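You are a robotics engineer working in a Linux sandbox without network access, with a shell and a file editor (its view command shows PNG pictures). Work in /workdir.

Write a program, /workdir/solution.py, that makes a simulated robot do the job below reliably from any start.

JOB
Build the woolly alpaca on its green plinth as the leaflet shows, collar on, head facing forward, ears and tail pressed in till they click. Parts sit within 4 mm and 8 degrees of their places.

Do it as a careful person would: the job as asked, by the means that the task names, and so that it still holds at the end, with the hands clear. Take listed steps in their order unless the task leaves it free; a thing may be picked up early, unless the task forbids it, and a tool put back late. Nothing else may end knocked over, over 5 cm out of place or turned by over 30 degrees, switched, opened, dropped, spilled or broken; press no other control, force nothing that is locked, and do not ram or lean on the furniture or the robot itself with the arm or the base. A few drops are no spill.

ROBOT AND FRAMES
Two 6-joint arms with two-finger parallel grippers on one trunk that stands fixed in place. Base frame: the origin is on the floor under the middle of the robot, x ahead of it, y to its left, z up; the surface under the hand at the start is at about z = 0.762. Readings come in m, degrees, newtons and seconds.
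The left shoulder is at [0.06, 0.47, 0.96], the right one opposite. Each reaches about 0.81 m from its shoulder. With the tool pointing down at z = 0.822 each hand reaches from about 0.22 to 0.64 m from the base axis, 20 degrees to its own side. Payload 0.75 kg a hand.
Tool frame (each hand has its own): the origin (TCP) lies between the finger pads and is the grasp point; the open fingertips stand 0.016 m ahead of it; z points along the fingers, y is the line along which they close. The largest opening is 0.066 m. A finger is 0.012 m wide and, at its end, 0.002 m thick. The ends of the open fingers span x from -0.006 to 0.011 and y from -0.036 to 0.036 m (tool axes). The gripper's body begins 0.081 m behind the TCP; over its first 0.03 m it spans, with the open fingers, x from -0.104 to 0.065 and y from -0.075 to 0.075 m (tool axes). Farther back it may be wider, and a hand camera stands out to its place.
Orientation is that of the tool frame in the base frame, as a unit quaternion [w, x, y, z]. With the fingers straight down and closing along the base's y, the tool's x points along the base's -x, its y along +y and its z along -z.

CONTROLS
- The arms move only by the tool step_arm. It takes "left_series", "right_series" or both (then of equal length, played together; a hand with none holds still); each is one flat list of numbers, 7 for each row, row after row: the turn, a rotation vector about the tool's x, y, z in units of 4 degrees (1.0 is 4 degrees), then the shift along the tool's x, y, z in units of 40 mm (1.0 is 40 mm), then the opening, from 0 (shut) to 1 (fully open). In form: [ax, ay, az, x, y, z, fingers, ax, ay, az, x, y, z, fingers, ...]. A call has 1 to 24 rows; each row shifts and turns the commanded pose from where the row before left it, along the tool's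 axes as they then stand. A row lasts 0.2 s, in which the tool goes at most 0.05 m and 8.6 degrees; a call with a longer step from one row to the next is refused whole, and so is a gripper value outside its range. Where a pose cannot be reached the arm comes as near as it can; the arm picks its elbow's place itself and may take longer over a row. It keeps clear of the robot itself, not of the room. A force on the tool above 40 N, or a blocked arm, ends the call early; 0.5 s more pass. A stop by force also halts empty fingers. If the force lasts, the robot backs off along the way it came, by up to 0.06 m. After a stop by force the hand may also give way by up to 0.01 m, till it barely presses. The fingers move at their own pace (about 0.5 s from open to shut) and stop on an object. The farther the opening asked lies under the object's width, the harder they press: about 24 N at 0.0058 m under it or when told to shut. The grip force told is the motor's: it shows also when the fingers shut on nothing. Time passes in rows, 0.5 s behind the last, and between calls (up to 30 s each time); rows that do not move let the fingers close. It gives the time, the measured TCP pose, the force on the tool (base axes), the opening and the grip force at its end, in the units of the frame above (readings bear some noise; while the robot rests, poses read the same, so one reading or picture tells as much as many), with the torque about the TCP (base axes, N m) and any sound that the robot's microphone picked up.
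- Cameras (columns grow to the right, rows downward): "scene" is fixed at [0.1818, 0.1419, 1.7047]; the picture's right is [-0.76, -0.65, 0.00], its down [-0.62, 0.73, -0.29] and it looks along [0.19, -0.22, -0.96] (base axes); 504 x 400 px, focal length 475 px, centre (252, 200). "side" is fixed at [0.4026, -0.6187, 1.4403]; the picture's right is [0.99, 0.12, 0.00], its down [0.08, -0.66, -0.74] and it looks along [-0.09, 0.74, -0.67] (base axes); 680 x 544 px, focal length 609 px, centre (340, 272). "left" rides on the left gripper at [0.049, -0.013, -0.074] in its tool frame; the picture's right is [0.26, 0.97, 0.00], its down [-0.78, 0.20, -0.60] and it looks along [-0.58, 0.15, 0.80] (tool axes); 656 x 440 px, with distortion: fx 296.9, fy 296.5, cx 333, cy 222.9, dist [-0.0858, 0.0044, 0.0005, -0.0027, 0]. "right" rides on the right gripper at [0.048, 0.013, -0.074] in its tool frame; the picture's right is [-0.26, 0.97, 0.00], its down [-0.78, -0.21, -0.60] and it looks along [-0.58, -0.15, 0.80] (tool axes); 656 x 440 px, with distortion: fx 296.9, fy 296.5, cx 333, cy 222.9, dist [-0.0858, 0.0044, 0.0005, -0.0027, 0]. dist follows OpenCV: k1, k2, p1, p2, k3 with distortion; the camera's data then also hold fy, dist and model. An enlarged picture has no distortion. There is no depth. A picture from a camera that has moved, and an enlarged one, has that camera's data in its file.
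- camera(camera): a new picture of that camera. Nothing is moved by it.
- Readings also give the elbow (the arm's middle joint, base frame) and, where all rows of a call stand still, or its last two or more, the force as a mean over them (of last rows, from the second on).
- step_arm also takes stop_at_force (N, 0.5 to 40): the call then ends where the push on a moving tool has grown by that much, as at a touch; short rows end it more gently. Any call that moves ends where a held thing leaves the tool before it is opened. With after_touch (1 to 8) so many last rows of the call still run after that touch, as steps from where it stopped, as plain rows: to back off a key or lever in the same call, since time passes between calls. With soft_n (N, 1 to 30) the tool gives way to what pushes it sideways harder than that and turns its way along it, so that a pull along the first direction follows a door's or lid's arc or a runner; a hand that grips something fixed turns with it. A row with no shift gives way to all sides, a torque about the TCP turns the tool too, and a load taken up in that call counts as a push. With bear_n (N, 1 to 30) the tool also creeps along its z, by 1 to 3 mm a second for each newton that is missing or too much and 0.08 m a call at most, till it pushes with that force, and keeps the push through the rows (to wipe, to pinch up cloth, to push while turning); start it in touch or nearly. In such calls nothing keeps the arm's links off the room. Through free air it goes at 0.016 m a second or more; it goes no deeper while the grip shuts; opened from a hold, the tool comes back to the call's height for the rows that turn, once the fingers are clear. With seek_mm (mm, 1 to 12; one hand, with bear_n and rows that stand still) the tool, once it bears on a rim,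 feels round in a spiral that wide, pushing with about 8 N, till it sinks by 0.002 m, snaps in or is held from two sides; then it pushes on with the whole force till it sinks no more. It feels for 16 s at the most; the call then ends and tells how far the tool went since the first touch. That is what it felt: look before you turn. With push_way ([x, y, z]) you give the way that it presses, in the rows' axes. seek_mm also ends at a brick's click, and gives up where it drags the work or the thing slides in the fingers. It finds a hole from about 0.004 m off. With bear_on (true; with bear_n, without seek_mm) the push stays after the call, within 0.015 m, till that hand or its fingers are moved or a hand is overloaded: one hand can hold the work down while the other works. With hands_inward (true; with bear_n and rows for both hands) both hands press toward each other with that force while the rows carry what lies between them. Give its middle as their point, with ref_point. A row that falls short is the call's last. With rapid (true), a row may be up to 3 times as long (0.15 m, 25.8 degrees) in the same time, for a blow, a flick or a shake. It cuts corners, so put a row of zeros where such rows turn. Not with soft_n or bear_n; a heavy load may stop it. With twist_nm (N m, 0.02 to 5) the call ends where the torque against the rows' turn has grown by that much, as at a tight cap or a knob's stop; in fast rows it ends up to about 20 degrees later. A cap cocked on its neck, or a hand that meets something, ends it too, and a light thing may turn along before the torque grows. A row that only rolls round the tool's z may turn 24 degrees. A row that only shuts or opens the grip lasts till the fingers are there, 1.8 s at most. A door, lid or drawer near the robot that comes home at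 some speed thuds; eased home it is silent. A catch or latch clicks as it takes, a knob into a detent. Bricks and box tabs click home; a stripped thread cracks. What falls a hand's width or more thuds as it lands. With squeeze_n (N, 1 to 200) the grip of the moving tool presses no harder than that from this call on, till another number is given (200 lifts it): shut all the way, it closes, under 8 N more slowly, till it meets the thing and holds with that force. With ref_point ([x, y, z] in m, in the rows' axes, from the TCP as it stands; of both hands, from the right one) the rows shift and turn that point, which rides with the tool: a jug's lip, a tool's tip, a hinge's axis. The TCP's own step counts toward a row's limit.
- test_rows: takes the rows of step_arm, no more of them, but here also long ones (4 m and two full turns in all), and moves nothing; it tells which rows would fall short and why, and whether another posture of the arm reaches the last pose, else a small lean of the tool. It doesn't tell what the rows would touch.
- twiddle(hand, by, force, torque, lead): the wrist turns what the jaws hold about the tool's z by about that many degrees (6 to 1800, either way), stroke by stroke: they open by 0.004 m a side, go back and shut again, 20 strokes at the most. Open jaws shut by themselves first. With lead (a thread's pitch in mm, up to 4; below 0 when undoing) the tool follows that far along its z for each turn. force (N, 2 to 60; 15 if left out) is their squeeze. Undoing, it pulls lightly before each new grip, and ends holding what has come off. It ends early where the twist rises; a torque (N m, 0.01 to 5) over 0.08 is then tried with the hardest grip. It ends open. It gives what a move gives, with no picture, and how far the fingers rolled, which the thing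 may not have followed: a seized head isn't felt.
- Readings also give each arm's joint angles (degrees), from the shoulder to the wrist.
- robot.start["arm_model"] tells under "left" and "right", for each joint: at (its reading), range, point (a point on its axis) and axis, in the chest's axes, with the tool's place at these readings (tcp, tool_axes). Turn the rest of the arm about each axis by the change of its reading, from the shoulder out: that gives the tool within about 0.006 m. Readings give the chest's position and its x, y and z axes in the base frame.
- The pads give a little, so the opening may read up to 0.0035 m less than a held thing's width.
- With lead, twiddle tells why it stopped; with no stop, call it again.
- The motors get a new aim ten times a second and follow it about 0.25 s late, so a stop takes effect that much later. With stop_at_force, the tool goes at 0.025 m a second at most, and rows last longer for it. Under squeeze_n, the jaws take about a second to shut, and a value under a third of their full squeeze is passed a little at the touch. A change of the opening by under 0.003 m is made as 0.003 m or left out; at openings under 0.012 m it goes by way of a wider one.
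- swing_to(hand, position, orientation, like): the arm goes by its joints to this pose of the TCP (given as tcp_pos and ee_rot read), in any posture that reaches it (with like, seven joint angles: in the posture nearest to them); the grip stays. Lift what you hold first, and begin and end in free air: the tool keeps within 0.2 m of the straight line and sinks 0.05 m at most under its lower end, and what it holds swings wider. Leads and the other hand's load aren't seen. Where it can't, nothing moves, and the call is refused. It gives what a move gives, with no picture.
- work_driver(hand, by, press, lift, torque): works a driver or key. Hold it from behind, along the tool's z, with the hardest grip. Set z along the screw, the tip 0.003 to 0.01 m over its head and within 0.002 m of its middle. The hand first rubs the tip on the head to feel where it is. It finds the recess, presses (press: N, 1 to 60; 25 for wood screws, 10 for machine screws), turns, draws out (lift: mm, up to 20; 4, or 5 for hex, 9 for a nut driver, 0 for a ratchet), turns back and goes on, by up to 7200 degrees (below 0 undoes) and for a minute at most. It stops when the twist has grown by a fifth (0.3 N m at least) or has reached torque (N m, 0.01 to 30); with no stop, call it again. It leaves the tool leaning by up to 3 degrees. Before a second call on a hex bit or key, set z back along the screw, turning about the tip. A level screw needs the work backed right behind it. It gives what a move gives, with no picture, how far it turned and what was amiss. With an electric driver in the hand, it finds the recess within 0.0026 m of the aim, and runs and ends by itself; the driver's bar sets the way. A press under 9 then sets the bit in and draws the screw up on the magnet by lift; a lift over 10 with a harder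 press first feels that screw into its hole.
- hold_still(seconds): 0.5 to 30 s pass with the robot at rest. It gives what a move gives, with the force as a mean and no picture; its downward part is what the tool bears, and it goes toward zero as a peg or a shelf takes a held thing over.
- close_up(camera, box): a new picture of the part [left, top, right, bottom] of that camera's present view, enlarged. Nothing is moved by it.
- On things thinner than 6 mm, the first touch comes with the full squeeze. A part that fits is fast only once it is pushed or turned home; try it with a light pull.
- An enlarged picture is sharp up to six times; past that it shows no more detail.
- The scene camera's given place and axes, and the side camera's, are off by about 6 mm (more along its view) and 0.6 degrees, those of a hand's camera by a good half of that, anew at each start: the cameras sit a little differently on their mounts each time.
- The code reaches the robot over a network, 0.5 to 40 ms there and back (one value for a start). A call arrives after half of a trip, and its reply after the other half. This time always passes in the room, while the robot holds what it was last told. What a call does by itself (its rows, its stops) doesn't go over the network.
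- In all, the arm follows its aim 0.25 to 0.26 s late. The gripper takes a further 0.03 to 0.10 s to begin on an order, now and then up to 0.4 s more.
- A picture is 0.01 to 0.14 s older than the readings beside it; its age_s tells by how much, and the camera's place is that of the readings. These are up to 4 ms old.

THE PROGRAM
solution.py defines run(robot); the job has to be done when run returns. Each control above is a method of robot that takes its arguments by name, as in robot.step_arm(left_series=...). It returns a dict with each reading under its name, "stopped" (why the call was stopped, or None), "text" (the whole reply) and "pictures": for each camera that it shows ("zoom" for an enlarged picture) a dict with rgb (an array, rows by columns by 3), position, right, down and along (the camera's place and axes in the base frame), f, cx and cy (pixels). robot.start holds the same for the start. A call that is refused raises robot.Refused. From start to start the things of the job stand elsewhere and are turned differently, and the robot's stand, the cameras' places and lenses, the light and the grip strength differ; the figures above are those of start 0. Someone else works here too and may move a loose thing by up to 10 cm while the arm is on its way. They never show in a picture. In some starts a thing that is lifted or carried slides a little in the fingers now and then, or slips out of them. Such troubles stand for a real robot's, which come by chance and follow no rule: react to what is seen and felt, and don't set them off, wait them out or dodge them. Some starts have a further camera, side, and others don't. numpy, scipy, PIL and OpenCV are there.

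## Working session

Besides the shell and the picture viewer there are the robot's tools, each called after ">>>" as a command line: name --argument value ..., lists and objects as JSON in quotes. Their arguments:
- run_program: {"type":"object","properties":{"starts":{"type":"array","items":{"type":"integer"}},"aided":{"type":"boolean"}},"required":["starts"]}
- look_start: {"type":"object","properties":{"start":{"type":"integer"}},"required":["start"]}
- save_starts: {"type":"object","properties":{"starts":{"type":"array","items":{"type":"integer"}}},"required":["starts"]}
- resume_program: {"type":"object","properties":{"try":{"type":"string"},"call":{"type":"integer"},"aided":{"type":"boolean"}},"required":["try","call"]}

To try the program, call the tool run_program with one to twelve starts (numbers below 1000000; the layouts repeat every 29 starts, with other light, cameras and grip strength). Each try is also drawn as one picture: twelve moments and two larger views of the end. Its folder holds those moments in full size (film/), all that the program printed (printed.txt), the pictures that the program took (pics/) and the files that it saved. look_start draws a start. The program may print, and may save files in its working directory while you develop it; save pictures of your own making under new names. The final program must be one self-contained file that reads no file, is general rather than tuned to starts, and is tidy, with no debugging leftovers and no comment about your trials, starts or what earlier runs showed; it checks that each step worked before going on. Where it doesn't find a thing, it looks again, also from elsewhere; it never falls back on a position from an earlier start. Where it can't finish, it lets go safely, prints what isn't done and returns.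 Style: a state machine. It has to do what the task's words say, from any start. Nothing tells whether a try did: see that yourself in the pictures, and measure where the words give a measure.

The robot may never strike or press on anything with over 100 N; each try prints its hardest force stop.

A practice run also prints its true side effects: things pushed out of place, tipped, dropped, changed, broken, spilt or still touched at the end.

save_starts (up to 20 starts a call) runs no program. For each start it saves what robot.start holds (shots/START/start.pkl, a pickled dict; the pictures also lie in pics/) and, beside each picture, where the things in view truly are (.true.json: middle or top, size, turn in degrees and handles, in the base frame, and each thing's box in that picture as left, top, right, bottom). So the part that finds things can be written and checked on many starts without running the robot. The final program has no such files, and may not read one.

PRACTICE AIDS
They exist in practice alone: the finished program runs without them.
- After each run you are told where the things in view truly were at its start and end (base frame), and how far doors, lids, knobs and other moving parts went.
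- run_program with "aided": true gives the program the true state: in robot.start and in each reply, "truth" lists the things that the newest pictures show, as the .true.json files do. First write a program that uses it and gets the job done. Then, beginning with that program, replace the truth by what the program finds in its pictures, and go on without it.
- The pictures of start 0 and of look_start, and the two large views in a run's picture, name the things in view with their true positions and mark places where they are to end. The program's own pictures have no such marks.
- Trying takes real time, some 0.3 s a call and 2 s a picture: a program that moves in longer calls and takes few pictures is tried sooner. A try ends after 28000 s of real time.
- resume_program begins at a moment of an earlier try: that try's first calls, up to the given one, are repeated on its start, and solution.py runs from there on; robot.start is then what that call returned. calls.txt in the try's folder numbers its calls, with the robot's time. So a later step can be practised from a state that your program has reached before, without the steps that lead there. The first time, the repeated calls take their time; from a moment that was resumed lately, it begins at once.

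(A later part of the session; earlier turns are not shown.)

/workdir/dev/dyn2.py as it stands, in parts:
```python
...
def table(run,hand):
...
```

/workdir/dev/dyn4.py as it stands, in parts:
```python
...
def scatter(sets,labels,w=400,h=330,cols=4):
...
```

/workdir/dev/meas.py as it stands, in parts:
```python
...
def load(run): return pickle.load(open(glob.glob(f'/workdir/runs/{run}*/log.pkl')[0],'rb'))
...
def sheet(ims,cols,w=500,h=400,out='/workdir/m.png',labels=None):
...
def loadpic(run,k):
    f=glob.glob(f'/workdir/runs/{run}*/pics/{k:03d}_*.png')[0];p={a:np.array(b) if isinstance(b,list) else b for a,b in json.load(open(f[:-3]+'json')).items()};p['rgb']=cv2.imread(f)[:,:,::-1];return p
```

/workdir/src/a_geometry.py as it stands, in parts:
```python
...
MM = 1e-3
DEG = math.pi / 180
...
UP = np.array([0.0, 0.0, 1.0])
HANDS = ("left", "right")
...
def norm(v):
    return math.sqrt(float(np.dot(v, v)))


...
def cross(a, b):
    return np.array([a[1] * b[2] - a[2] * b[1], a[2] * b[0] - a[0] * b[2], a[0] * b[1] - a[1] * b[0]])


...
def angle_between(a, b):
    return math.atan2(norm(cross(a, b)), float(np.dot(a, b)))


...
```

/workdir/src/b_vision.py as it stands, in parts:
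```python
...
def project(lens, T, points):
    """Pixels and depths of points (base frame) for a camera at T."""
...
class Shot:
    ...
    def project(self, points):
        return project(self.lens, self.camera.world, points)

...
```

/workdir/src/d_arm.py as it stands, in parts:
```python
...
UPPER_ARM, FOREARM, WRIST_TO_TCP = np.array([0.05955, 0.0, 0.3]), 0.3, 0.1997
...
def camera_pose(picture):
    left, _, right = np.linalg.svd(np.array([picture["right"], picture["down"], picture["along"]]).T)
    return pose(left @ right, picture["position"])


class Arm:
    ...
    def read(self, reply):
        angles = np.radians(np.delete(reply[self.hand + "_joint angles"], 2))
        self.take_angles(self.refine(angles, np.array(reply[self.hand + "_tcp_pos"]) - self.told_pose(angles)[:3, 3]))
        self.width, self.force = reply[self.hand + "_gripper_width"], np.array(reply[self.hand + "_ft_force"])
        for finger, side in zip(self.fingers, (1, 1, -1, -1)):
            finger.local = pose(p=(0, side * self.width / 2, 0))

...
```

View /workdir/m.png

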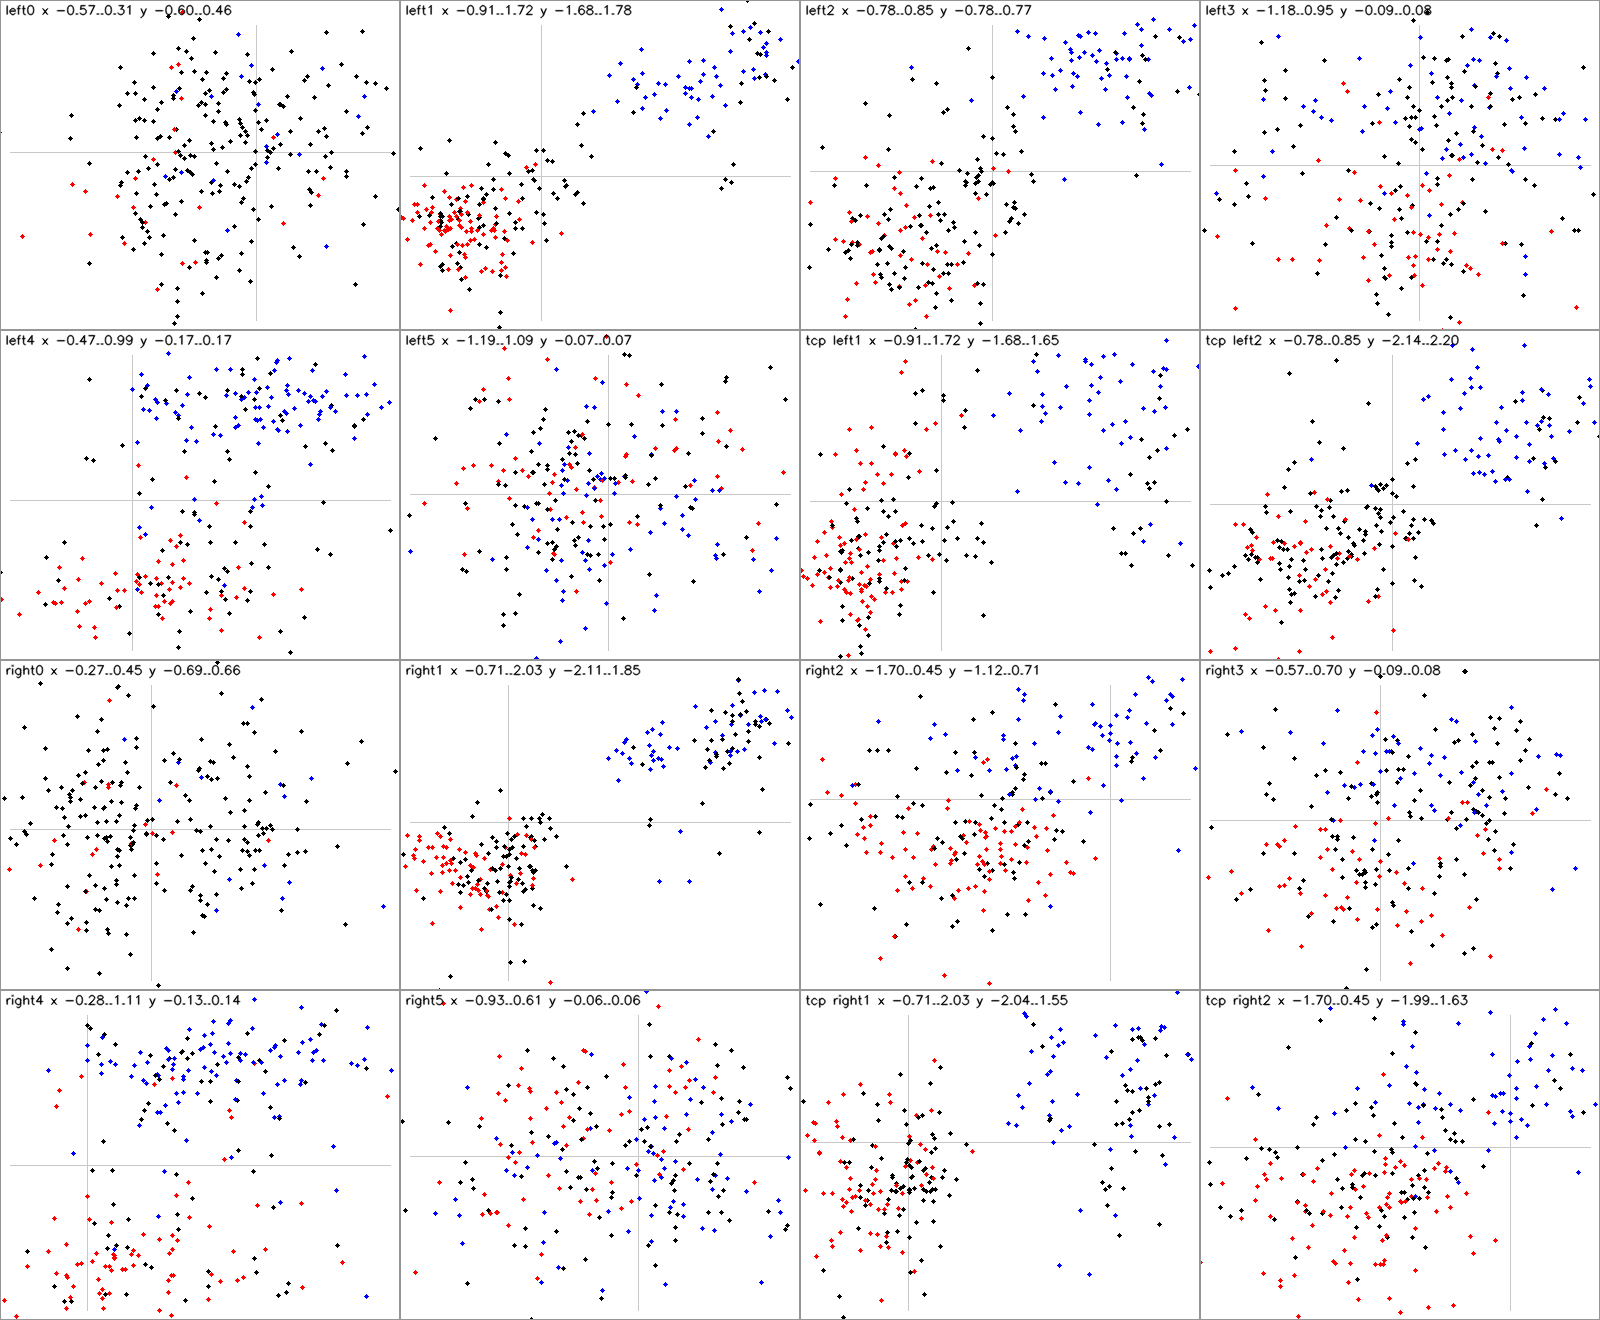

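```bash
cd /workdir/dev && cat > dyn5.py <<'E'
from dyn4 import *
def tab2(run,hand):
    R=table(run,hand)
    for r in R:
        d=r['Tq'][:3,2]*WRIST_TO_TCP;r['t2']=r['J'].T@np.r_[r['W'][:3],r['W'][3:]+np.cross(-d,r['W'][:3])];r['lag']=r['q']-r['c']
    return R
if __name__=='__main__':
  S=[];N=[]
  for run,hand in (('012_start4','left'),('012_start4','right'),('012_start19','left'),('012_start19','right')):
    R=[r for r in tab2(run,hand) if abs(r['W'][2])<4.2 and r['q'][1]>-30*DEG]
    for j in (1,2):
        Q=[r for r in R if r['sg'][j]];g=[r['G'][j]@(1,1,1) for r in Q]
        S.append((g,[r['t2'][j] for r in Q],[r['sg'][j] for r in Q]));N.append('tau '+hand+str(j))
        S.append((g,[r['lag'][j]/DEG for r in Q],[r['sg'][j] for r in Q]));N.append('lag '+hand+str(j))
  scatter(S,N)
E
python3 dyn5.py
```

```text
(no output)
```

View /workdir/m.png

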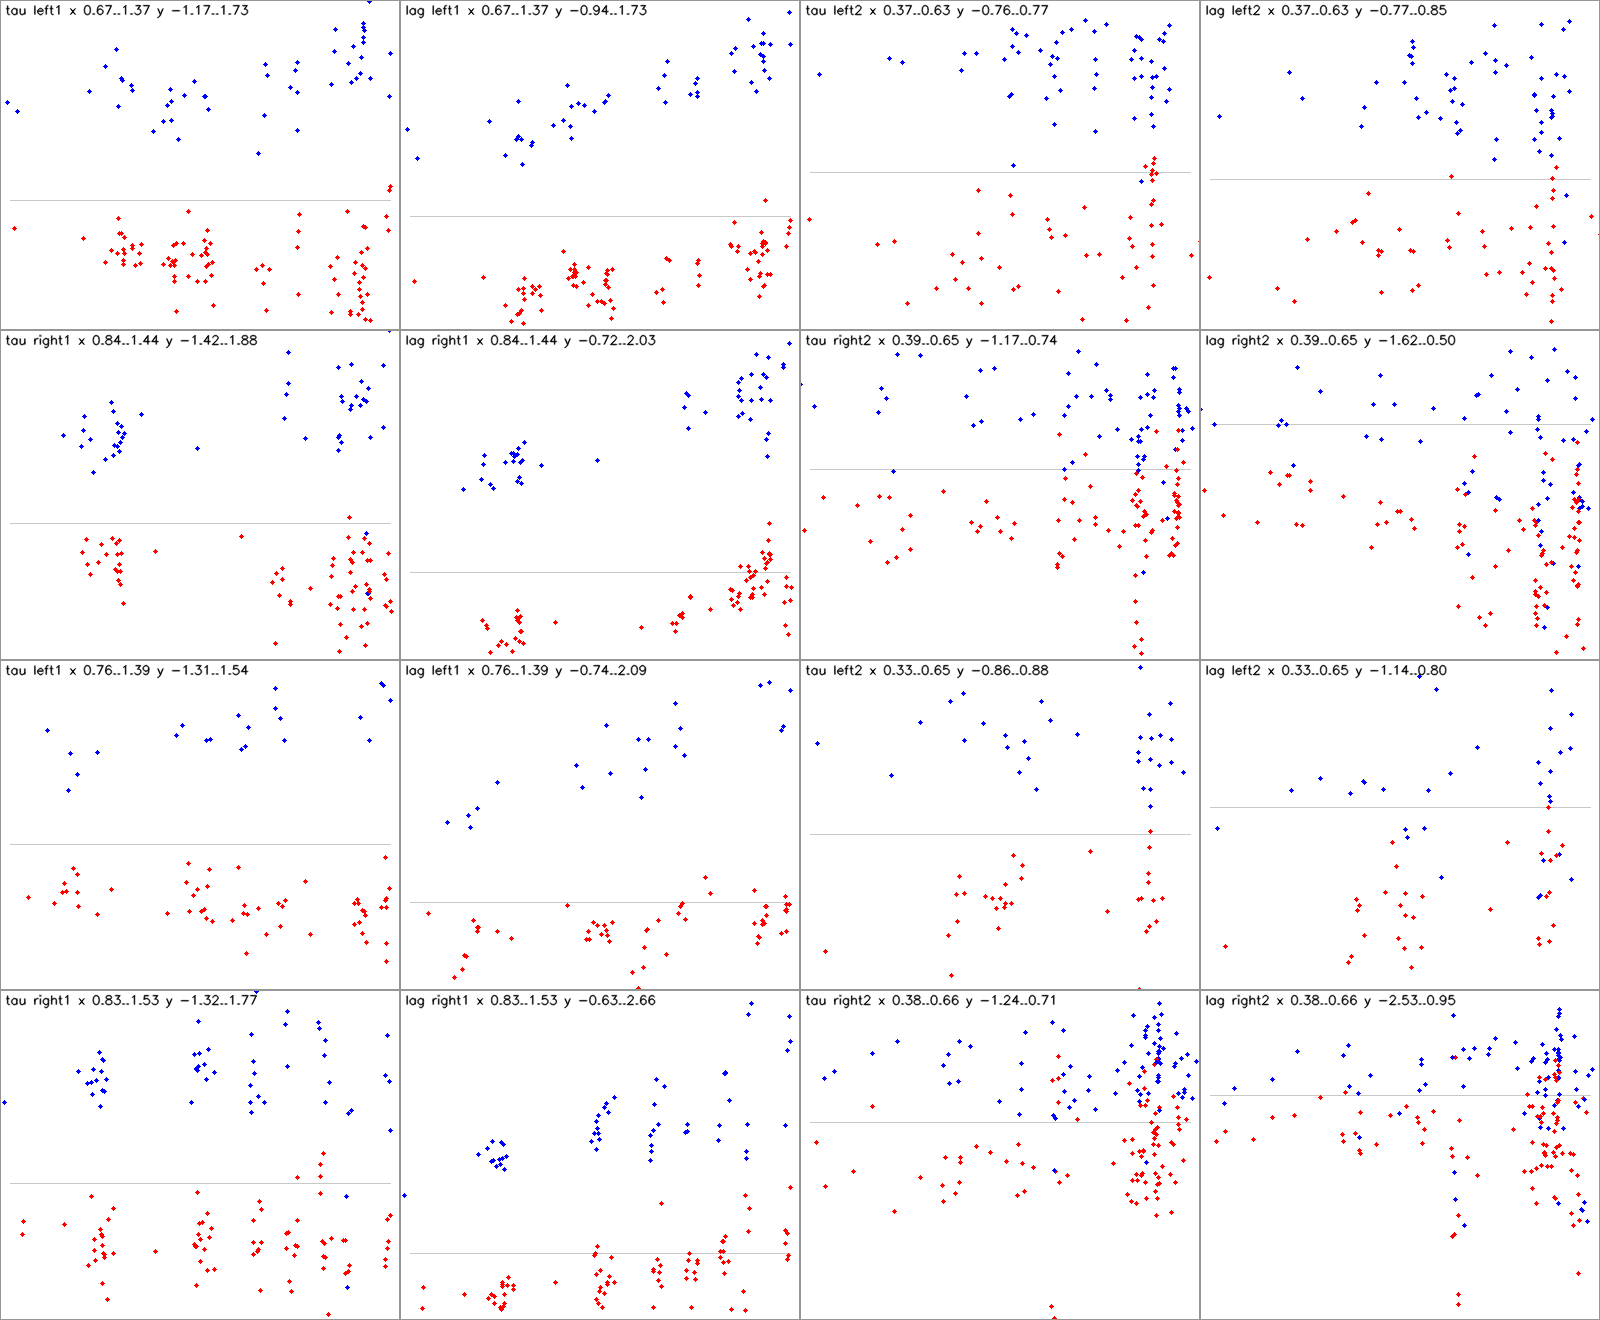

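```bash
cd /workdir/dev && cat > dyn6.py <<'E'
from dyn5 import *
from scipy.optimize import minimize
RUNS=[(r,h) for r in sys.argv[1:] or ('012_start4','012_start19') for h in HANDS]
def moved(r):
    cs=r['cs'];d=np.diff(cs,axis=0);sg=np.zeros(6)
    for j in range(6):
        if len(d)<=4 and np.abs(r['dq']).max()<6*DEG:
            if abs(r['dq'][j])>(.12 if j<3 else .15)*DEG and (len(d)==1 or np.sign(r['dq'][j])==np.sign(d[-1,j])): sg[j]=np.sign(r['dq'][j])
        else:
            s=np.sign(d[-1,j]);k=len(d)
            while k and np.sign(d[k-1,j])==s: k-=1
            if abs(cs[-1,j]-cs[k,j])>(.8,2.5,1.5,1,1,1)[j]*DEG: sg[j]=s
    return sg
O=[]
NR=len(RUNS)
for n,(run,hand) in enumerate(RUNS):
    for r in tab2(run,hand):
        if abs(r['W'][2])>3.6 and np.abs(r['dq']).max()<6*DEG or r['q'][1]<-30*DEG: continue
        sg=moved(r);G=r['G'];X=np.zeros((6,6*NR+13));X[:,6*n:6*n+6]=r['B'];k=6*NR
        X[:,k:k+6]=-np.diag(sg);X[1,k+6]=-sg[1]*(G[1].sum()-1.1);X[2,k+7]=-sg[2]*(G[2].sum()-.55)
        X[1,k+8]=G[1].sum();X[2,k+9]=G[2].sum();X[3,k+10]=G[3,2];X[4,k+11]=G[4,2];X[4,k+12]=-sg[4]*abs(G[4,2])
        m=sg!=0
        if m.any(): O.append((X[m],r['lag'][m],np.linalg.inv(r['J'])[m],m,r))
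def fit(p):
    p=np.exp(p);C=np.diag(np.r_[[p[0]*MM]*3,[p[1]*DEG]*3]**2);A=0;b=0;ld=0;Z=[]
    for X,y,Ji,m,r in O:
        S=Ji@C@Ji.T+np.diag((np.r_[p[2],p[3],p[4],p[5],p[5],p[5]][m]*DEG)**2);L=np.linalg.cholesky(S);ld+=np.log(np.diag(L)).sum();Z.append(np.linalg.solve(L,np.c_[X,y]))
    Z=np.vstack(Z);w=np.ones(len(Z))
    for it in range(4):
        x=np.linalg.lstsq(Z[:,:-1]*w[:,None],Z[:,-1]*w,rcond=None)[0];e=Z[:,-1]-Z[:,:-1]@x;w=1/np.sqrt(1+e*e/8)
    return ld+4.5*np.log(1+e*e/8).sum(),x
res=minimize(lambda p:fit(p)[0],np.log([.4,.2,.05,.08,.08,.08]),method='Nelder-Mead',options=dict(maxfev=160,initial_simplex=np.log([.4,.2,.05,.08,.08,.08])+np.vstack([np.zeros(6),.4*np.eye(6)])))
x=fit(res.x)[1];print(len(O),np.exp(res.x));print(x[:6*NR].reshape(-1,6)/np.repeat([MM,DEG],3));print(x[6*NR:]/DEG)
for X,y,Ji,m,r in O:
    if m.all(): print(r['n'],len(r['rows']),(r['J']@(y-X@x))/np.repeat([MM,DEG],3),np.degrees(r['q']).round())
E
python3 dyn6.py | head -90
```

```text
874 [0.6108 0.1269 0.0493 0.0831 0.1034 0.0515]
[[ 1.6333  0.1857  0.0382 -0.7417 -0.4509 -0.1169]
 [ 0.6048  2.3754 -0.94    0.8969 -0.6535 -0.0688]
 [ 1.4917 -1.5492 -0.8015 -0.6659 -0.5635  0.0361]
 [ 1.2889  1.3058 -1.6005  0.7174 -0.6973  0.005 ]]
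[ 0.1174  0.809   0.3876  0.1063  0.1746  0.0993  0.4528 -0.0533  0.8894  0.6812  4.6349  2.6054 -0.0027]
9 12 [-0.797  -0.4634 -1.9901  0.1069  0.1032  0.1153] [53.  1. 98.  5. 69. -6.]
11 9 [-1.2984 -0.7076 -1.3775 -0.0837 -0.0373  0.1894] [ 68.  17.  81. -16.  80. -37.]
13 8 [ 0.8815 -1.3067 -0.2801 -0.0345 -0.1802  0.1137] [ 39.  -5. 125.  32.  38. -85.]
17 8 [-0.6646 -1.1292 -1.2925  0.199  -0.1743  0.0524] [44. 13. 91. 23. 68. 53.]
19 11 [-1.0006  0.3013 -1.3723  0.1802  0.2278  0.0546] [53. 18. 85.  7. 71.  3.]
36 24 [-1.6865 -0.18    0.5298  0.2189 -0.1645 -0.048 ] [  34.   31.   85.   21.   84. -136.]
52 17 [-0.5508  0.9064 -0.8077  0.3613  0.1321 -0.2171] [ 53.  39.  73.   6.  38. -11.]
88 12 [ 0.0051 -1.2231  0.0144 -0.0658  0.0045  0.2337] [  25.   44.   63.   45.   82. -103.]
151 9 [-0.6083  0.0453 -1.1222 -0.0699  0.2306  0.2061] [  30.   40.   69.   20.   92. -137.]
168 17 [ 0.0521  0.5453  0.6503  0.0415 -0.071  -0.1991] [ 45.  31.  87.  13.  32. -24.]
204 8 [ 0.6424 -1.6703  1.4349 -0.0108 -0.0799  0.1617] [ 43.  17. 128.  -4. -27.   3.]
206 1 [ 0.0064 -1.7024  1.1749 -0.0955 -0.0456  0.1041] [ 43.  18. 129.  -4. -28.   3.]
225 4 [-0.3792  0.8796 -1.253  -0.0302  0.1014 -0.025 ] [ 51.  20. 115.  14. -18.  -9.]
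230 1 [ 0.9525  1.1051  0.4672  0.0646 -0.1068 -0.074 ] [ 51.  25. 116.  12. -23.  -7.]
231 1 [-0.9076  0.5868 -0.3527  0.1092  0.2143  0.0169] [ 52.  26. 116.  11. -24.  -6.]
245 1 [-1.2475  1.0946 -1.7081  0.2331  0.4509  0.266 ] [ 52.  30. 116.  11. -27.  -5.]
259 1 [ 0.143  -1.5561  0.0944 -0.0304  0.0726 -0.1638] [ 51.  17. 114.  17. -14. -12.]
263 9 [ 1.905   0.0064  1.8118 -0.2368  0.0317  0.3795] [ 55.  12. 118.   9.  34. -27.]
277 1 [-1.2005  1.3395 -1.415   0.3111  0.2925 -0.0045] [ 55.  19. 120.  11.  27. -30.]
287 9 [-0.7396  1.0876 -1.9865  0.398   0.1041  0.008 ] [ 48.  44.  50.  13.  76. -58.]
290 1 [ 0.4805  0.9021 -0.7487  0.1391  0.0741 -0.1675] [ 47.  44.  51.  13.  76. -59.]
311 8 [ 0.8406  0.1436  0.9079 -0.1185  0.0248 -0.0265] [52. 13. 90.  8. 46. -8.]
363 9 [ 0.712   0.1873  1.2648  0.1999 -0.0688 -0.1352] [ 30.   3. 114.  52.  39. -76.]
488 23 [ 0.0261  0.5706  0.6918 -0.1653  0.0519  0.1347] [ 64.  44.  63.  -4.  79. 158.]
505 24 [ 0.2907  0.5728 -0.9184  0.3899  0.2119  0.022 ] [ 49.  36.  44.   3.  94. -31.]
542 14 [-1.6306 -1.8509 -0.2058 -0.1823  0.0469  0.2302] [  36.   41.   74.    7.   55. -128.]
560 24 [ 1.2073  1.0802  0.279   0.3285 -0.1365  0.0144] [ 47. -12. 129.  -3. -42.   1.]
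565 1 [ 0.8872  0.0554 -0.2929  0.1936 -0.2698 -0.0598] [ 49.  19. 118.  -1. -48.   1.]
566 1 [ 0.8777 -0.7278  0.8067  0.1126 -0.1954 -0.14  ] [ 48.  19. 118.  -2. -48.   2.]
569 1 [ 1.5155 -0.3232  0.3489  0.1151  0.0225 -0.0881] [ 48.  20. 119.  -1. -49.   2.]
570 1 [ 1.3033 -0.096  -1.9589  0.2358  0.2853  0.1683] [ 49.  20. 119.   0. -49.   1.]
598 1 [ 0.2434 -0.2208  0.3996  0.0361 -0.1682  0.0471] [ 48.  16. 118.  -2. -45.   3.]
22 15 [-0.0064 -0.7305 -0.456  -0.1321  0.0568  0.0621] [60. 18. 74.  5. 76. -4.]
24 9 [-0.3646 -1.0115 -0.6193  0.0972 -0.0002  0.3985] [50. 29. 63. 23. 81. 34.]
26 8 [ 0.299  -1.12   -0.208   0.0666  0.1172 -0.3094] [ 72.   4. 116. -24.  28.  70.]
28 13 [-0.1633 -0.5527 -1.187  -0.0904 -0.0938 -0.0619] [ 60.  12. 100.   2.  43. -42.]
30 8 [-0.4622 -1.3553 -0.3883 -0.1308 -0.1616 -0.2229] [ 70.  40.  44. -16.  94. -67.]
32 11 [-0.2802 -0.6071  0.0827 -0.1005 -0.0485  0.3762] [ 61.  39.  50.   3.  88. -14.]
35 13 [ 0.223  -0.8325  0.3822 -0.1359  0.0052  0.2435] [ 46.   2. 116.  15.  31. -18.]
89 9 [-0.7184 -0.8205 -0.5129 -0.3231  0.1369  0.2398] [63. 49. 55. -0. 39.  1.]
92 1 [-1.1236 -0.4967  0.3758 -0.1001  0.1355  0.0329] [62. 49. 58. -0. 36.  1.]
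150 11 [-0.2722 -0.08    0.7105 -0.2678  0.0352 -0.0999] [ 62.  23. 106. -68.  19.  88.]
312 10 [-0.6081 -0.5496  0.1959  0.0119 -0.0029 -0.1484] [ 58.  23. 108.  -4.  36.  18.]
347 1 [-2.1155  0.642  -0.3545  0.0124  0.0702  0.0636] [ 48.  27. 118.  -9. -42.   5.]
369 1 [-0.2624  0.2403  0.1698 -0.277  -0.0459 -0.1735] [  34.   45.   73.   37.   81. -124.]
382 19 [ 1.0167  1.4919  0.124   0.2443 -0.0599  0.1185] [ 59.  39.  56. -20.  53.  36.]
420 8 [-0.0605  0.0524 -0.6872  0.1548  0.0866 -0.1312] [ 38.  42.  68.  13.  41. -22.]
445 9 [-0.4643 -0.1856 -0.2119  0.0995 -0.0842 -0.0128] [ 50.  44.  40.  16.  69. -31.]
487 7 [ 0.6515 -0.5811  0.4611 -0.0311 -0.4031 -0.055 ] [ 26.  23.  66.  47.  79. -78.]
541 9 [-0.274  -0.1158 -0.2362  0.0874 -0.0135 -0.1119] [ 49.   5.  94.  14.  36. -15.]
603 11 [ 0.9772 -0.3905 -0.4955  0.0673  0.0619 -0.2638] [ 50.  24. 107.   1.  66. -39.]
605 1 [ 0.1772 -0.0649 -0.6292  0.0628 -0.0051 -0.1377] [ 52.  27. 108.  -1.  65. -39.]
608 1 [-0.2118 -0.0358  0.7006  0.0501  0.0454 -0.2688] [ 52.  29. 107.  -2.  63. -38.]
632 1 [-0.3529  0.8269  6.3351  0.2608 -0.6497  0.4603] [ 71.  48.  48. -65.  75.  89.]
635 1 [-0.0681 -0.2075  0.3315 -0.1419  0.1164  0.1345] [ 71.  48.  48. -65.  75.  89.]
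9 14 [ 1.1188 -0.0554  1.107   0.2501  0.0026  0.0686] [56. 15. 78.  5. 75. -5.]
11 9 [-0.6116 -1.5121  0.3031 -0.1738  0.2084  0.1583] [ 67.  34.  54. -14.  90. -44.]
13 8 [-0.5179  0.7985  0.9915  0.1204 -0.1776  0.0967] [ 43.   7. 110.  29.  40. -81.]
17 8 [-0.3259 -1.1513 -0.5079 -0.0864 -0.2767 -0.1373] [47. 26. 70. 23. 74. 54.]
19 11 [-0.551  -0.3691  0.2644  0.2065  0.1272  0.3197] [55. 34. 59.  7. 82.  2.]
36 18 [-2.1331  0.957  -0.3571 -0.2147  0.0726  0.052 ] [ 49.  32.  83. -16.  90. 149.]
51 24 [-1.3004  0.7397  0.0326  0.0583  0.182   0.3082] [ 50.  44.  64.   6.  41. -12.]
64 1 [-1.0488  1.0523  1.0376  0.3064  0.1677 -0.0055] [ 50.  46.  64.   7.  39. -14.]
85 4 [-1.095  -0.9418 -2.7902  0.0634  0.0646  0.0453] [ 50.  47.  64.   7.  38. -14.]
91 24 [-1.0404 -1.0422  0.0235 -0.4131 -0.1271 -0.0935] [ 43.  33.  77. -18.  91. 142.]
138 14 [-0.2672  1.3911 -1.599   0.1869  0.4427  0.209 ] [  20.   46.   64.   48.   76. -105.]
204 1 [ 1.9592 -0.3337  1.2747  0.187  -0.0392 -0.0448] [ 38.  22. 132.   4. -34.  -4.]
209 1 [-0.0539 -0.1272 -0.615  -0.2956 -0.1335 -0.1764] [ 38.  26. 132.   3. -39.  -3.]
231 1 [ 1.1737  1.1786 -0.1921  0.0003 -0.1032 -0.3004] [ 47.  32. 110.   2. -24.  -3.]
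244 1 [ 1.8621  2.1705 -1.738   0.1468  0.2506  0.132 ] [ 47.  34. 109.   3. -25.  -3.]
256 5 [ 1.3647 -0.8789  2.4432  0.0539 -0.1574  0.1093] [ 44.  -1. 139. -23. -19.  17.]
355 4 [-3.7954 -2.1716 -1.8433 -0.0908  0.105   0.0533] [ 49.   9. 106.  19.  19. -22.]
543 1 [-2.2464 -1.6729 -1.2354 -0.2728 -0.0424  0.106 ] [ 49.   2.  98.  11.  34. -14.]
22 13 [-0.2535 -0.5757  0.3366 -0.1193  0.3613 -0.1608] [53.  9. 87.  5. 72. -5.]
24 9 [-0.102  -0.0105  0.0857  0.048   0.2346  0.0815] [45. 21. 77. 20. 74. 34.]
26 8 [ 0.6033 -0.6719  2.1274  0.0662  0.128   0.0489] [ 69.  -2. 125. -30.  24.  76.]
28 14 [-0.004   0.0004  1.1961  0.1391  0.0378 -0.1595] [ 56.   5. 110.  -1.  38. -39.]
30 8 [ 0.1668  0.9567 -0.8858  0.2899 -0.0776  0.1172] [ 68.  29.  66. -20.  82. -59.]
35 16 [-2.0109 -1.9404 -2.0894 -0.1075 -0.0063 -0.1876] [ 45.  20. 131. -16. -34.  10.]
90 1 [-2.9416  0.9151  0.8834 -0.0386 -0.226   0.3508] [ 47.  18. 134. -16. -35.  10.]
152 3 [-0.5912 -1.3182 -4.0377 -0.2035  0.328   0.1804] [ 62.  61.  41.   5.  38. -11.]
257 11 [-1.3899  0.2073  2.3684  0.319  -0.102   0.1768] [ 73.  44.  64. -25.  59.  72.]
273 13 [ 0.4649 -1.2669 -0.2936 -0.2705  0.1182 -0.0978] [ 48.  46.  50.   9.  62. -32.]
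296 1 [ 0.2105  0.228   1.247   0.3114 -0.1149 -0.2696] [ 48.  46.  51.  10.  61. -32.]Exception ignored on flushing sys.stdout:
BrokenPipeError: [Errno 32] Broken pipe
```

```bash
cd /workdir && python3 - <<'E'
exec(open('dev/meas.py').read())
I=[('012_start4',k) for k in (313,335,343,559,568,594,607,624,639)]+[('012_start19',k) for k in (329,354,551)]
sheet([cv2.imread(f'runs/{r}/ov/{k:03d}.jpg') for r,k in I],3,656,440,labels=I)
E
```

```text
(no output)
```

View /workdir/m.png

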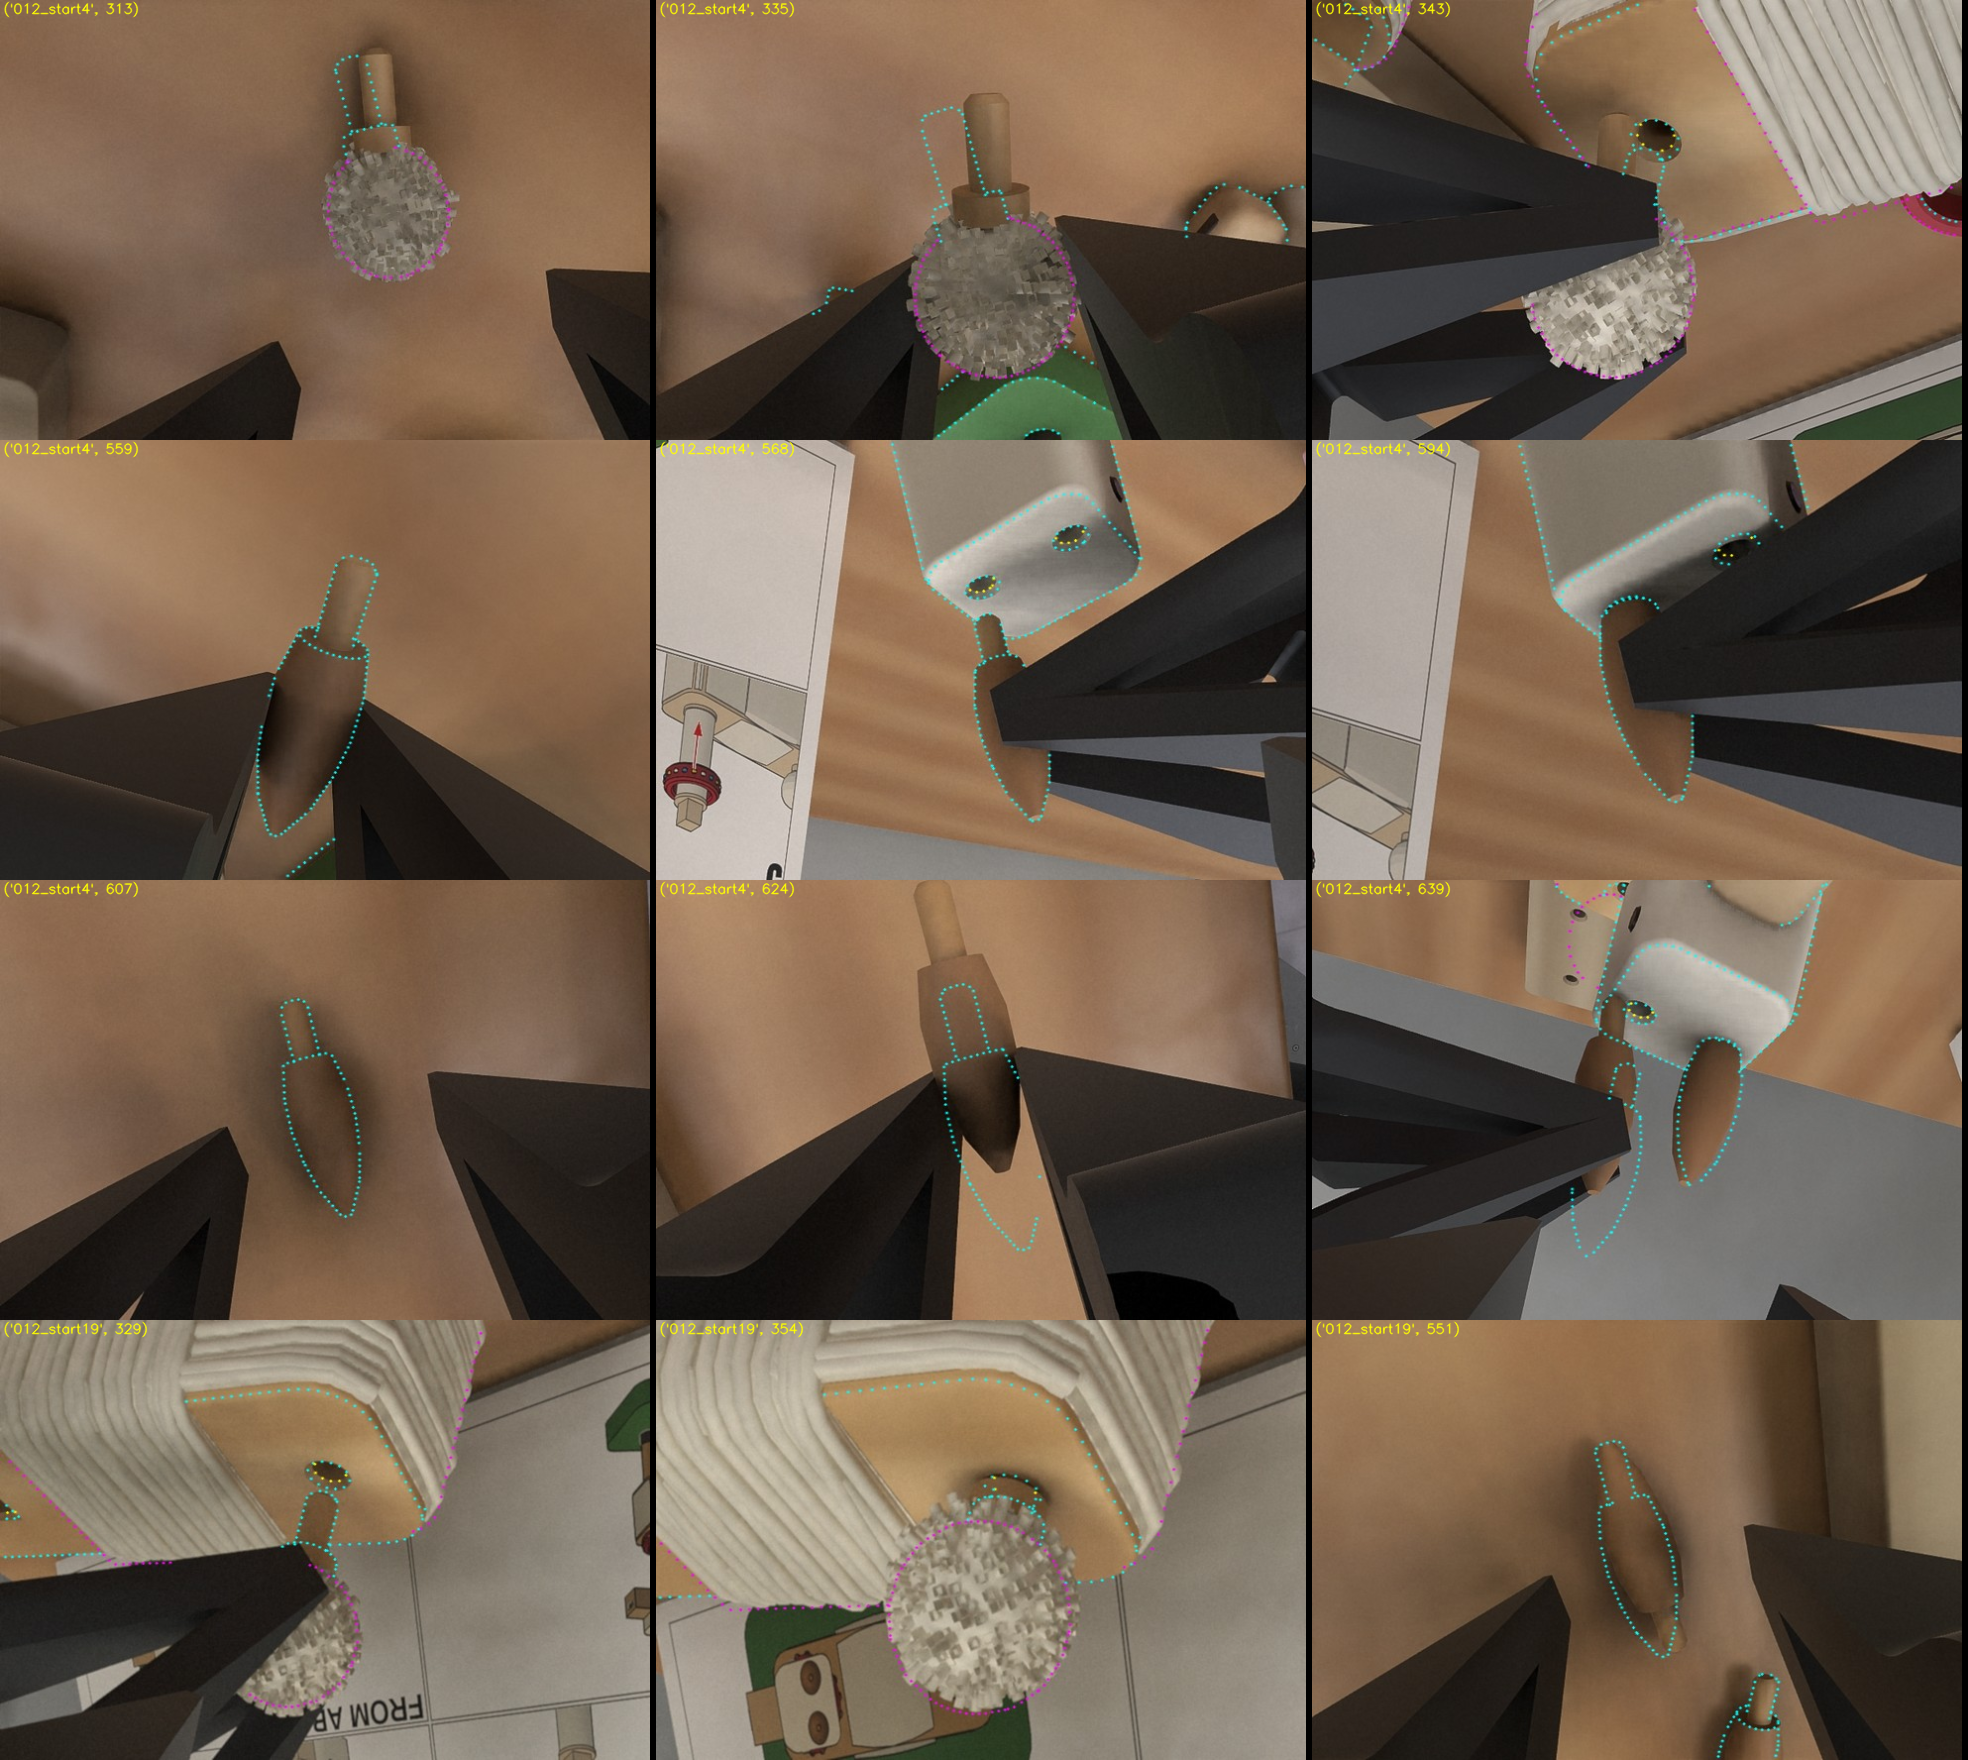

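```bash
cd /workdir/dev && cat > dyn7.py <<'E'
from dyn5 import *
for run,hand,lo,hi in (('012_start4','left',582,592),('012_start4','right',473,478),('012_start19','right',599,609),('012_start19','right',338,345),('012_start4','left',189,194)):
    R=[r for r in tab2(run,hand) if lo<=r['n']<=hi];print(run,hand,np.degrees(R[0]['q']).round())
    F=np.array([r['W'][2] for r in R]);L=np.array([r['lag'] for r in R]);T=np.array([r['tau'] for r in R])
    print(' F',F.round(1));print(' lag/F deg',np.polyfit(F,np.degrees(L),1)[0].round(3),' Jz',R[-1]['J'][2].round(3),'K',(R[-1]['J'][2]/np.polyfit(F,L,1)[0]).round(), 'tau/F',np.polyfit(F,T,1)[0].round(3))
L=load('012_start4')
for n in (607,617,618,620,621,622,623,624,625,627):
    r=L[n-1][2];print(n,L[n-1][0],r.get('right_tcp_pos'),r.get('right_gripper_width'),[(t['centre'],t['tilt'],t['yaw']) for t in r.get('truth',[]) if 'ear' in t['name']])
print(open('/workdir/runs/012_start4/printed.txt').read()[:500])
E
python3 dyn7.py
```

```text
012_start4 left [ 49.  21. 119.  -0. -51.   1.]
 F [ 2.2  3.3  5.2  6.6  7.2  9.4  9.4 10.  11.7 12.6 12.5]
 lag/F deg [-0.007 -0.095 -0.102 -0.023 -0.108  0.029]  Jz [ 0.    -0.557 -0.389  0.001 -0.2   -0.   ] K [ -0. 334. 218.  -2. 105.  -0.] tau/F [-0.018 -0.583 -0.426  0.007 -0.226  0.001]
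012_start4 right [ 50.  45.  55.  19.  54. -36.]
 F [ 1.6  0.   1.4  3.9  6.4 11.1]
 lag/F deg [-0.003 -0.052 -0.133  0.035 -0.023  0.072]  Jz [ 0.    -0.639 -0.383  0.051 -0.08  -0.   ] K [ -0. 706. 164.  83. 199.  -0.] tau/F [-0.007 -0.665 -0.504  0.073 -0.174  0.008]
012_start19 right [ 49.  19. 114. -12. -39.   9.]
 F [ 2.   2.1  3.8  6.3  8.5  7.8 10.8 11.   9.9 12.3 13.3]
 lag/F deg [ 0.026 -0.098 -0.058  0.013 -0.136 -0.001]  Jz [ 0.    -0.571 -0.415  0.019 -0.197  0.   ] K [  0. 335. 412.  85.  83.  -0.] tau/F [ 0.002 -0.599 -0.397  0.019 -0.216  0.002]
012_start19 right [ 50.  40.  72.  27.  21. -37.]
 F [ 0.9  4.6  5.6  7.3  7.3  7.6 11.5 11.2]
 lag/F deg [ 0.016 -0.035 -0.151 -0.038 -0.044  0.11 ]  Jz [ 0.    -0.664 -0.425  0.028 -0.128  0.   ] K [   0. 1076.  162.  -42.  167.    0.] tau/F [-0.052 -0.694 -0.535  0.033 -0.196  0.004]
012_start4 left [ 45.  34.  88.  15.  29. -26.]
 F [0.4 1.  2.7 5.4 7.2 9.1]
 lag/F deg [ 0.016 -0.067 -0.042 -0.037 -0.044 -0.001]  Jz [ 0.    -0.569 -0.352  0.021 -0.092  0.   ] K [  0. 487. 478. -32. 119.  -0.] tau/F [ 0.005 -0.549 -0.291  0.011 -0.063 -0.005]
607 close_up None None [([0.44, 0.05, 0.98], 0, 117.0), ([0.27, -0.214, 0.768], 90, 90.0)]
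617 step_arm [0.2724, -0.2065, 0.7819] 0.0352 [([0.44, 0.05, 0.98], 0, 117.0), ([0.27, -0.214, 0.768], 90, 90.0)]
618 step_arm [0.2717, -0.2137, 0.7802] 0.0108 [([0.44, 0.05, 0.98], 0, 117.0), ([0.27, -0.226, 0.769], 91, 176.0)]
620 step_arm [0.2637, -0.2196, 0.7848] 0.0108 [([0.44, 0.05, 0.98], 0, 117.0), ([0.262, -0.232, 0.774], 92, 174.0)]
621 step_arm [0.2748, -0.2079, 0.7976] 0.0108 [([0.44, 0.05, 0.98], 0, 117.0), ([0.274, -0.22, 0.786], 90, 180.0)]
622 step_arm [0.2744, -0.2096, 0.803] 0.0108 [([0.44, 0.05, 0.98], 0, 117.0), ([0.273, -0.222, 0.792], 90, 179.0)]
623 step_arm [0.2786, -0.2043, 0.8399] 0.0108 [([0.44, 0.05, 0.98], 0, 117.0), ([0.278, -0.217, 0.828], 89, -178.0)]
624 close_up None None [([0.44, 0.05, 0.98], 0, 117.0), ([0.278, -0.217, 0.828], 89, -178.0)]
625 step_arm [0.4165, 0.0469, 1.0303] 0.0108 [([0.44, 0.05, 0.98], 0, 117.0), ([0.418, 0.056, 1.02], 7, 149.0)]
627 close_up None None [([0.44, 0.05, 0.98], 0, 117.0), ([0.418, 0.056, 1.02], 7, 149.0)]
```

```bash
cd /workdir && python3 - <<'E'
exec(open('dev/meas.py').read())
L=load('012_start4');st=pickle.load(open('shots/4/start.pkl','rb'));p0=st['pictures']['scene'];print({k:v for k,v in p0.items() if k!='rgb'})
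for n in (3,4,6,7):
    b=np.array(L[n-1][1]['box']);p=loadpic('012_start4',n);z=p['f']/p0['f'];print(b,504/(b[2]-b[0]),z,p['cx'],(p0['cx']-b[0])*z,p['cy'],(p0['cy']-b[1])*z,p['rgb'].shape)
for s in range(29):
    p=pickle.load(open(f'shots/{s}/start.pkl','rb'))['pictures']['scene'];C=camera_pose(p);d=norm(C[:3,3]-(.42,0,.762))
    u,_=project(p,C,[(x,y,.762) for x in (.2,.66) for y in (-.3,.3)]);print(s,C[:3,3],'%.2f mm/px'%(d/p['f']*1e3),'slant %.0f'%(angle_between(C[:3,3]-(.42,0,.762),UP)/DEG),u.min(0).round(),u.max(0).round())
E
```

```text
{'position': array([0.65, 0.03, 1.65]), 'right': array([-0.16,  0.99,  0.  ]), 'down': array([ 0.91,  0.14, -0.38]), 'along': array([-0.38, -0.06, -0.93]), 'f': 458.6, 'cx': 252.0, 'cy': 200.0, 'age_s': 0.045}Traceback (most recent call last):
  File "<stdin>", line 4, in <module>
  File "<string>", line 30, in loadpic
IndexError: list index out of range
```

```bash
cd /workdir && ls runs/012_start4/pics | head -8; ls runs/012_start4/pics | wc -l; du -sh runs; df -h /workdir | tail -1; python3 - <<'E'
exec(open('dev/meas.py').read())
L=load('012_start4');st=pickle.load(open('shots/4/start.pkl','rb'));p0=st['pictures']['scene']
P=pickle.load(open('runs/012_start4/ov/003.pkl','rb'))
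for n,(p,_) in zip(range(3,9),P['shots']):
    b=np.array(L[n-1][1]['box']);z=p['f']/p0['f'];print(b,504/(b[2]-b[0]),z,p['cx'],(p0['cx']-b[0])*z,p['cy'],(p0['cy']-b[1])*z)
for s in range(29):
    p=pickle.load(open(f'shots/{s}/start.pkl','rb'))['pictures']['scene'];C=camera_pose(p);d=norm(C[:3,3]-(.42,0,.762))
    u,_=project(p,C,[(x,y,.762) for x in (.2,.66) for y in (-.3,.3)]);print(s,C[:3,3],'%.2f mm/px'%(d/p['f']*1e3),'slant %.0f'%(angle_between(C[:3,3]-(.42,0,.762),UP)/DEG),u.min(0).round(),u.max(0).round())
E
```

```text
000_left.json
000_left.png
000_right.json
000_right.png
000_scene.json
000_scene.png
000_side.json
000_side.png
286
628M	runs
/dev/vda        252G  2.2G   79G   3% /
[190.16 152.02 334.16 266.3 ] 3.5 3.4997819450501524 216.3 216.41669579128 168.0 167.92973155534895
[ 94.76 137.92 238.76 252.21] 3.5 3.4997819450501524 550.2 550.2924992342172 217.3 217.26559159068233
[288.01 166.48 432.01 280.76] 3.5 3.4997819450501524 -126.0 -126.00980792379099 117.2 117.32438631657587
[167.74 245.02 324.91 369.76] 3.2067416560486914 3.2054077627562143 270.3 270.0866214009384 -144.2 -144.30336182237733
[ 66.49 230.05 219.43 351.42] 3.2955347565197326 3.2952464020933276 611.3 611.2966398686316 -98.8 -99.0154862190451
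[271.78 260.39 433.36 388.63] 3.11915813395927 3.1190580026166597 -61.8 -61.698785247691006 -188.3 -188.34543279117807
0 [0.18 0.14 1.7 ] 2.07 mm/px slant 16 [20. 49.] [380. 406.]
1 [0.35 0.17 2.11] 2.47 mm/px slant 8 [112.  57.] [316. 313.]
2 [0.43 0.27 1.7 ] 1.86 mm/px slant 16 [65. 89.] [387. 463.]
3 [0.22 0.11 1.74] 2.08 mm/px slant 13 [40. 48.] [403. 398.]
4 [0.65 0.03 1.65] 1.99 mm/px slant 15 [ 73. 142.] [412. 418.]
5 [ 0.18 -0.16  1.75] 1.87 mm/px slant 16 [103.  69.] [504. 466.]
6 [ 0.6  -0.15  1.68] 2.23 mm/px slant 14 [115.  92.] [452. 393.]
7 [0.21 0.26 1.7 ] 1.88 mm/px slant 19 [-2. 76.] [349. 449.]
8 [0.57 0.16 1.69] 2.18 mm/px slant 13 [85. 82.] [427. 427.]
9 [0.57 0.15 1.69] 1.73 mm/px slant 13 [54. 67.] [483. 507.]
10 [ 0.2  -0.25  1.7 ] 2.12 mm/px slant 20 [118.  39.] [455. 378.]
11 [0.11 0.05 1.72] 2.57 mm/px slant 18 [105.  66.] [377. 292.]
12 [ 0.61 -0.1   1.69] 2.08 mm/px slant 13 [145. 155.] [466. 405.]
13 [0.19 0.1  1.73] 2.12 mm/px slant 14 [59. 58.] [414. 384.]
14 [0.24 0.36 1.73] 2.24 mm/px slant 23 [70. 50.] [356. 349.]
15 [ 0.21 -0.01  1.73] 2.35 mm/px slant 12 [117.  65.] [393. 284.]
16 [0.21 0.11 1.73] 2.44 mm/px slant 14 [53. 55.] [353. 361.]
17 [0.21 0.24 1.72] 2.13 mm/px slant 18 [33. 68.] [351. 402.]
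18 [ 0.05 -0.08  2.03] 2.41 mm/px slant 16 [113.  67.] [404. 309.]
19 [ 0.17 -0.26  1.73] 1.96 mm/px slant 20 [108.  45.] [478. 412.]
20 [0.2  0.22 1.72] 2.26 mm/px slant 18 [67. 84.] [394. 408.]
21 [0.09 0.11 2.08] 2.48 mm/px slant 15 [105.  84.] [395. 331.]
22 [ 0.57 -0.1   2.1 ] 2.46 mm/px slant 8 [ 88. 107.] [396. 409.]
23 [0.04 0.27 2.01] 2.44 mm/px slant 21 [73. 73.] [383. 360.]
24 [ 0.08 -0.1   1.74] 2.70 mm/px slant 20 [131.  78.] [401. 308.]
25 [ 0.73 -0.16  2.  ] 2.34 mm/px slant 16 [118. 139.] [432. 411.]
26 [ 0.15 -0.03  2.05] 2.40 mm/px slant 12 [118. 108.] [404. 346.]
27 [ 0.25 -0.22  1.67] 1.80 mm/px slant 17 [110.  60.] [493. 463.]
28 [0.22 0.18 1.69] 2.19 mm/px slant 16 [57. 54.] [395. 389.]
```

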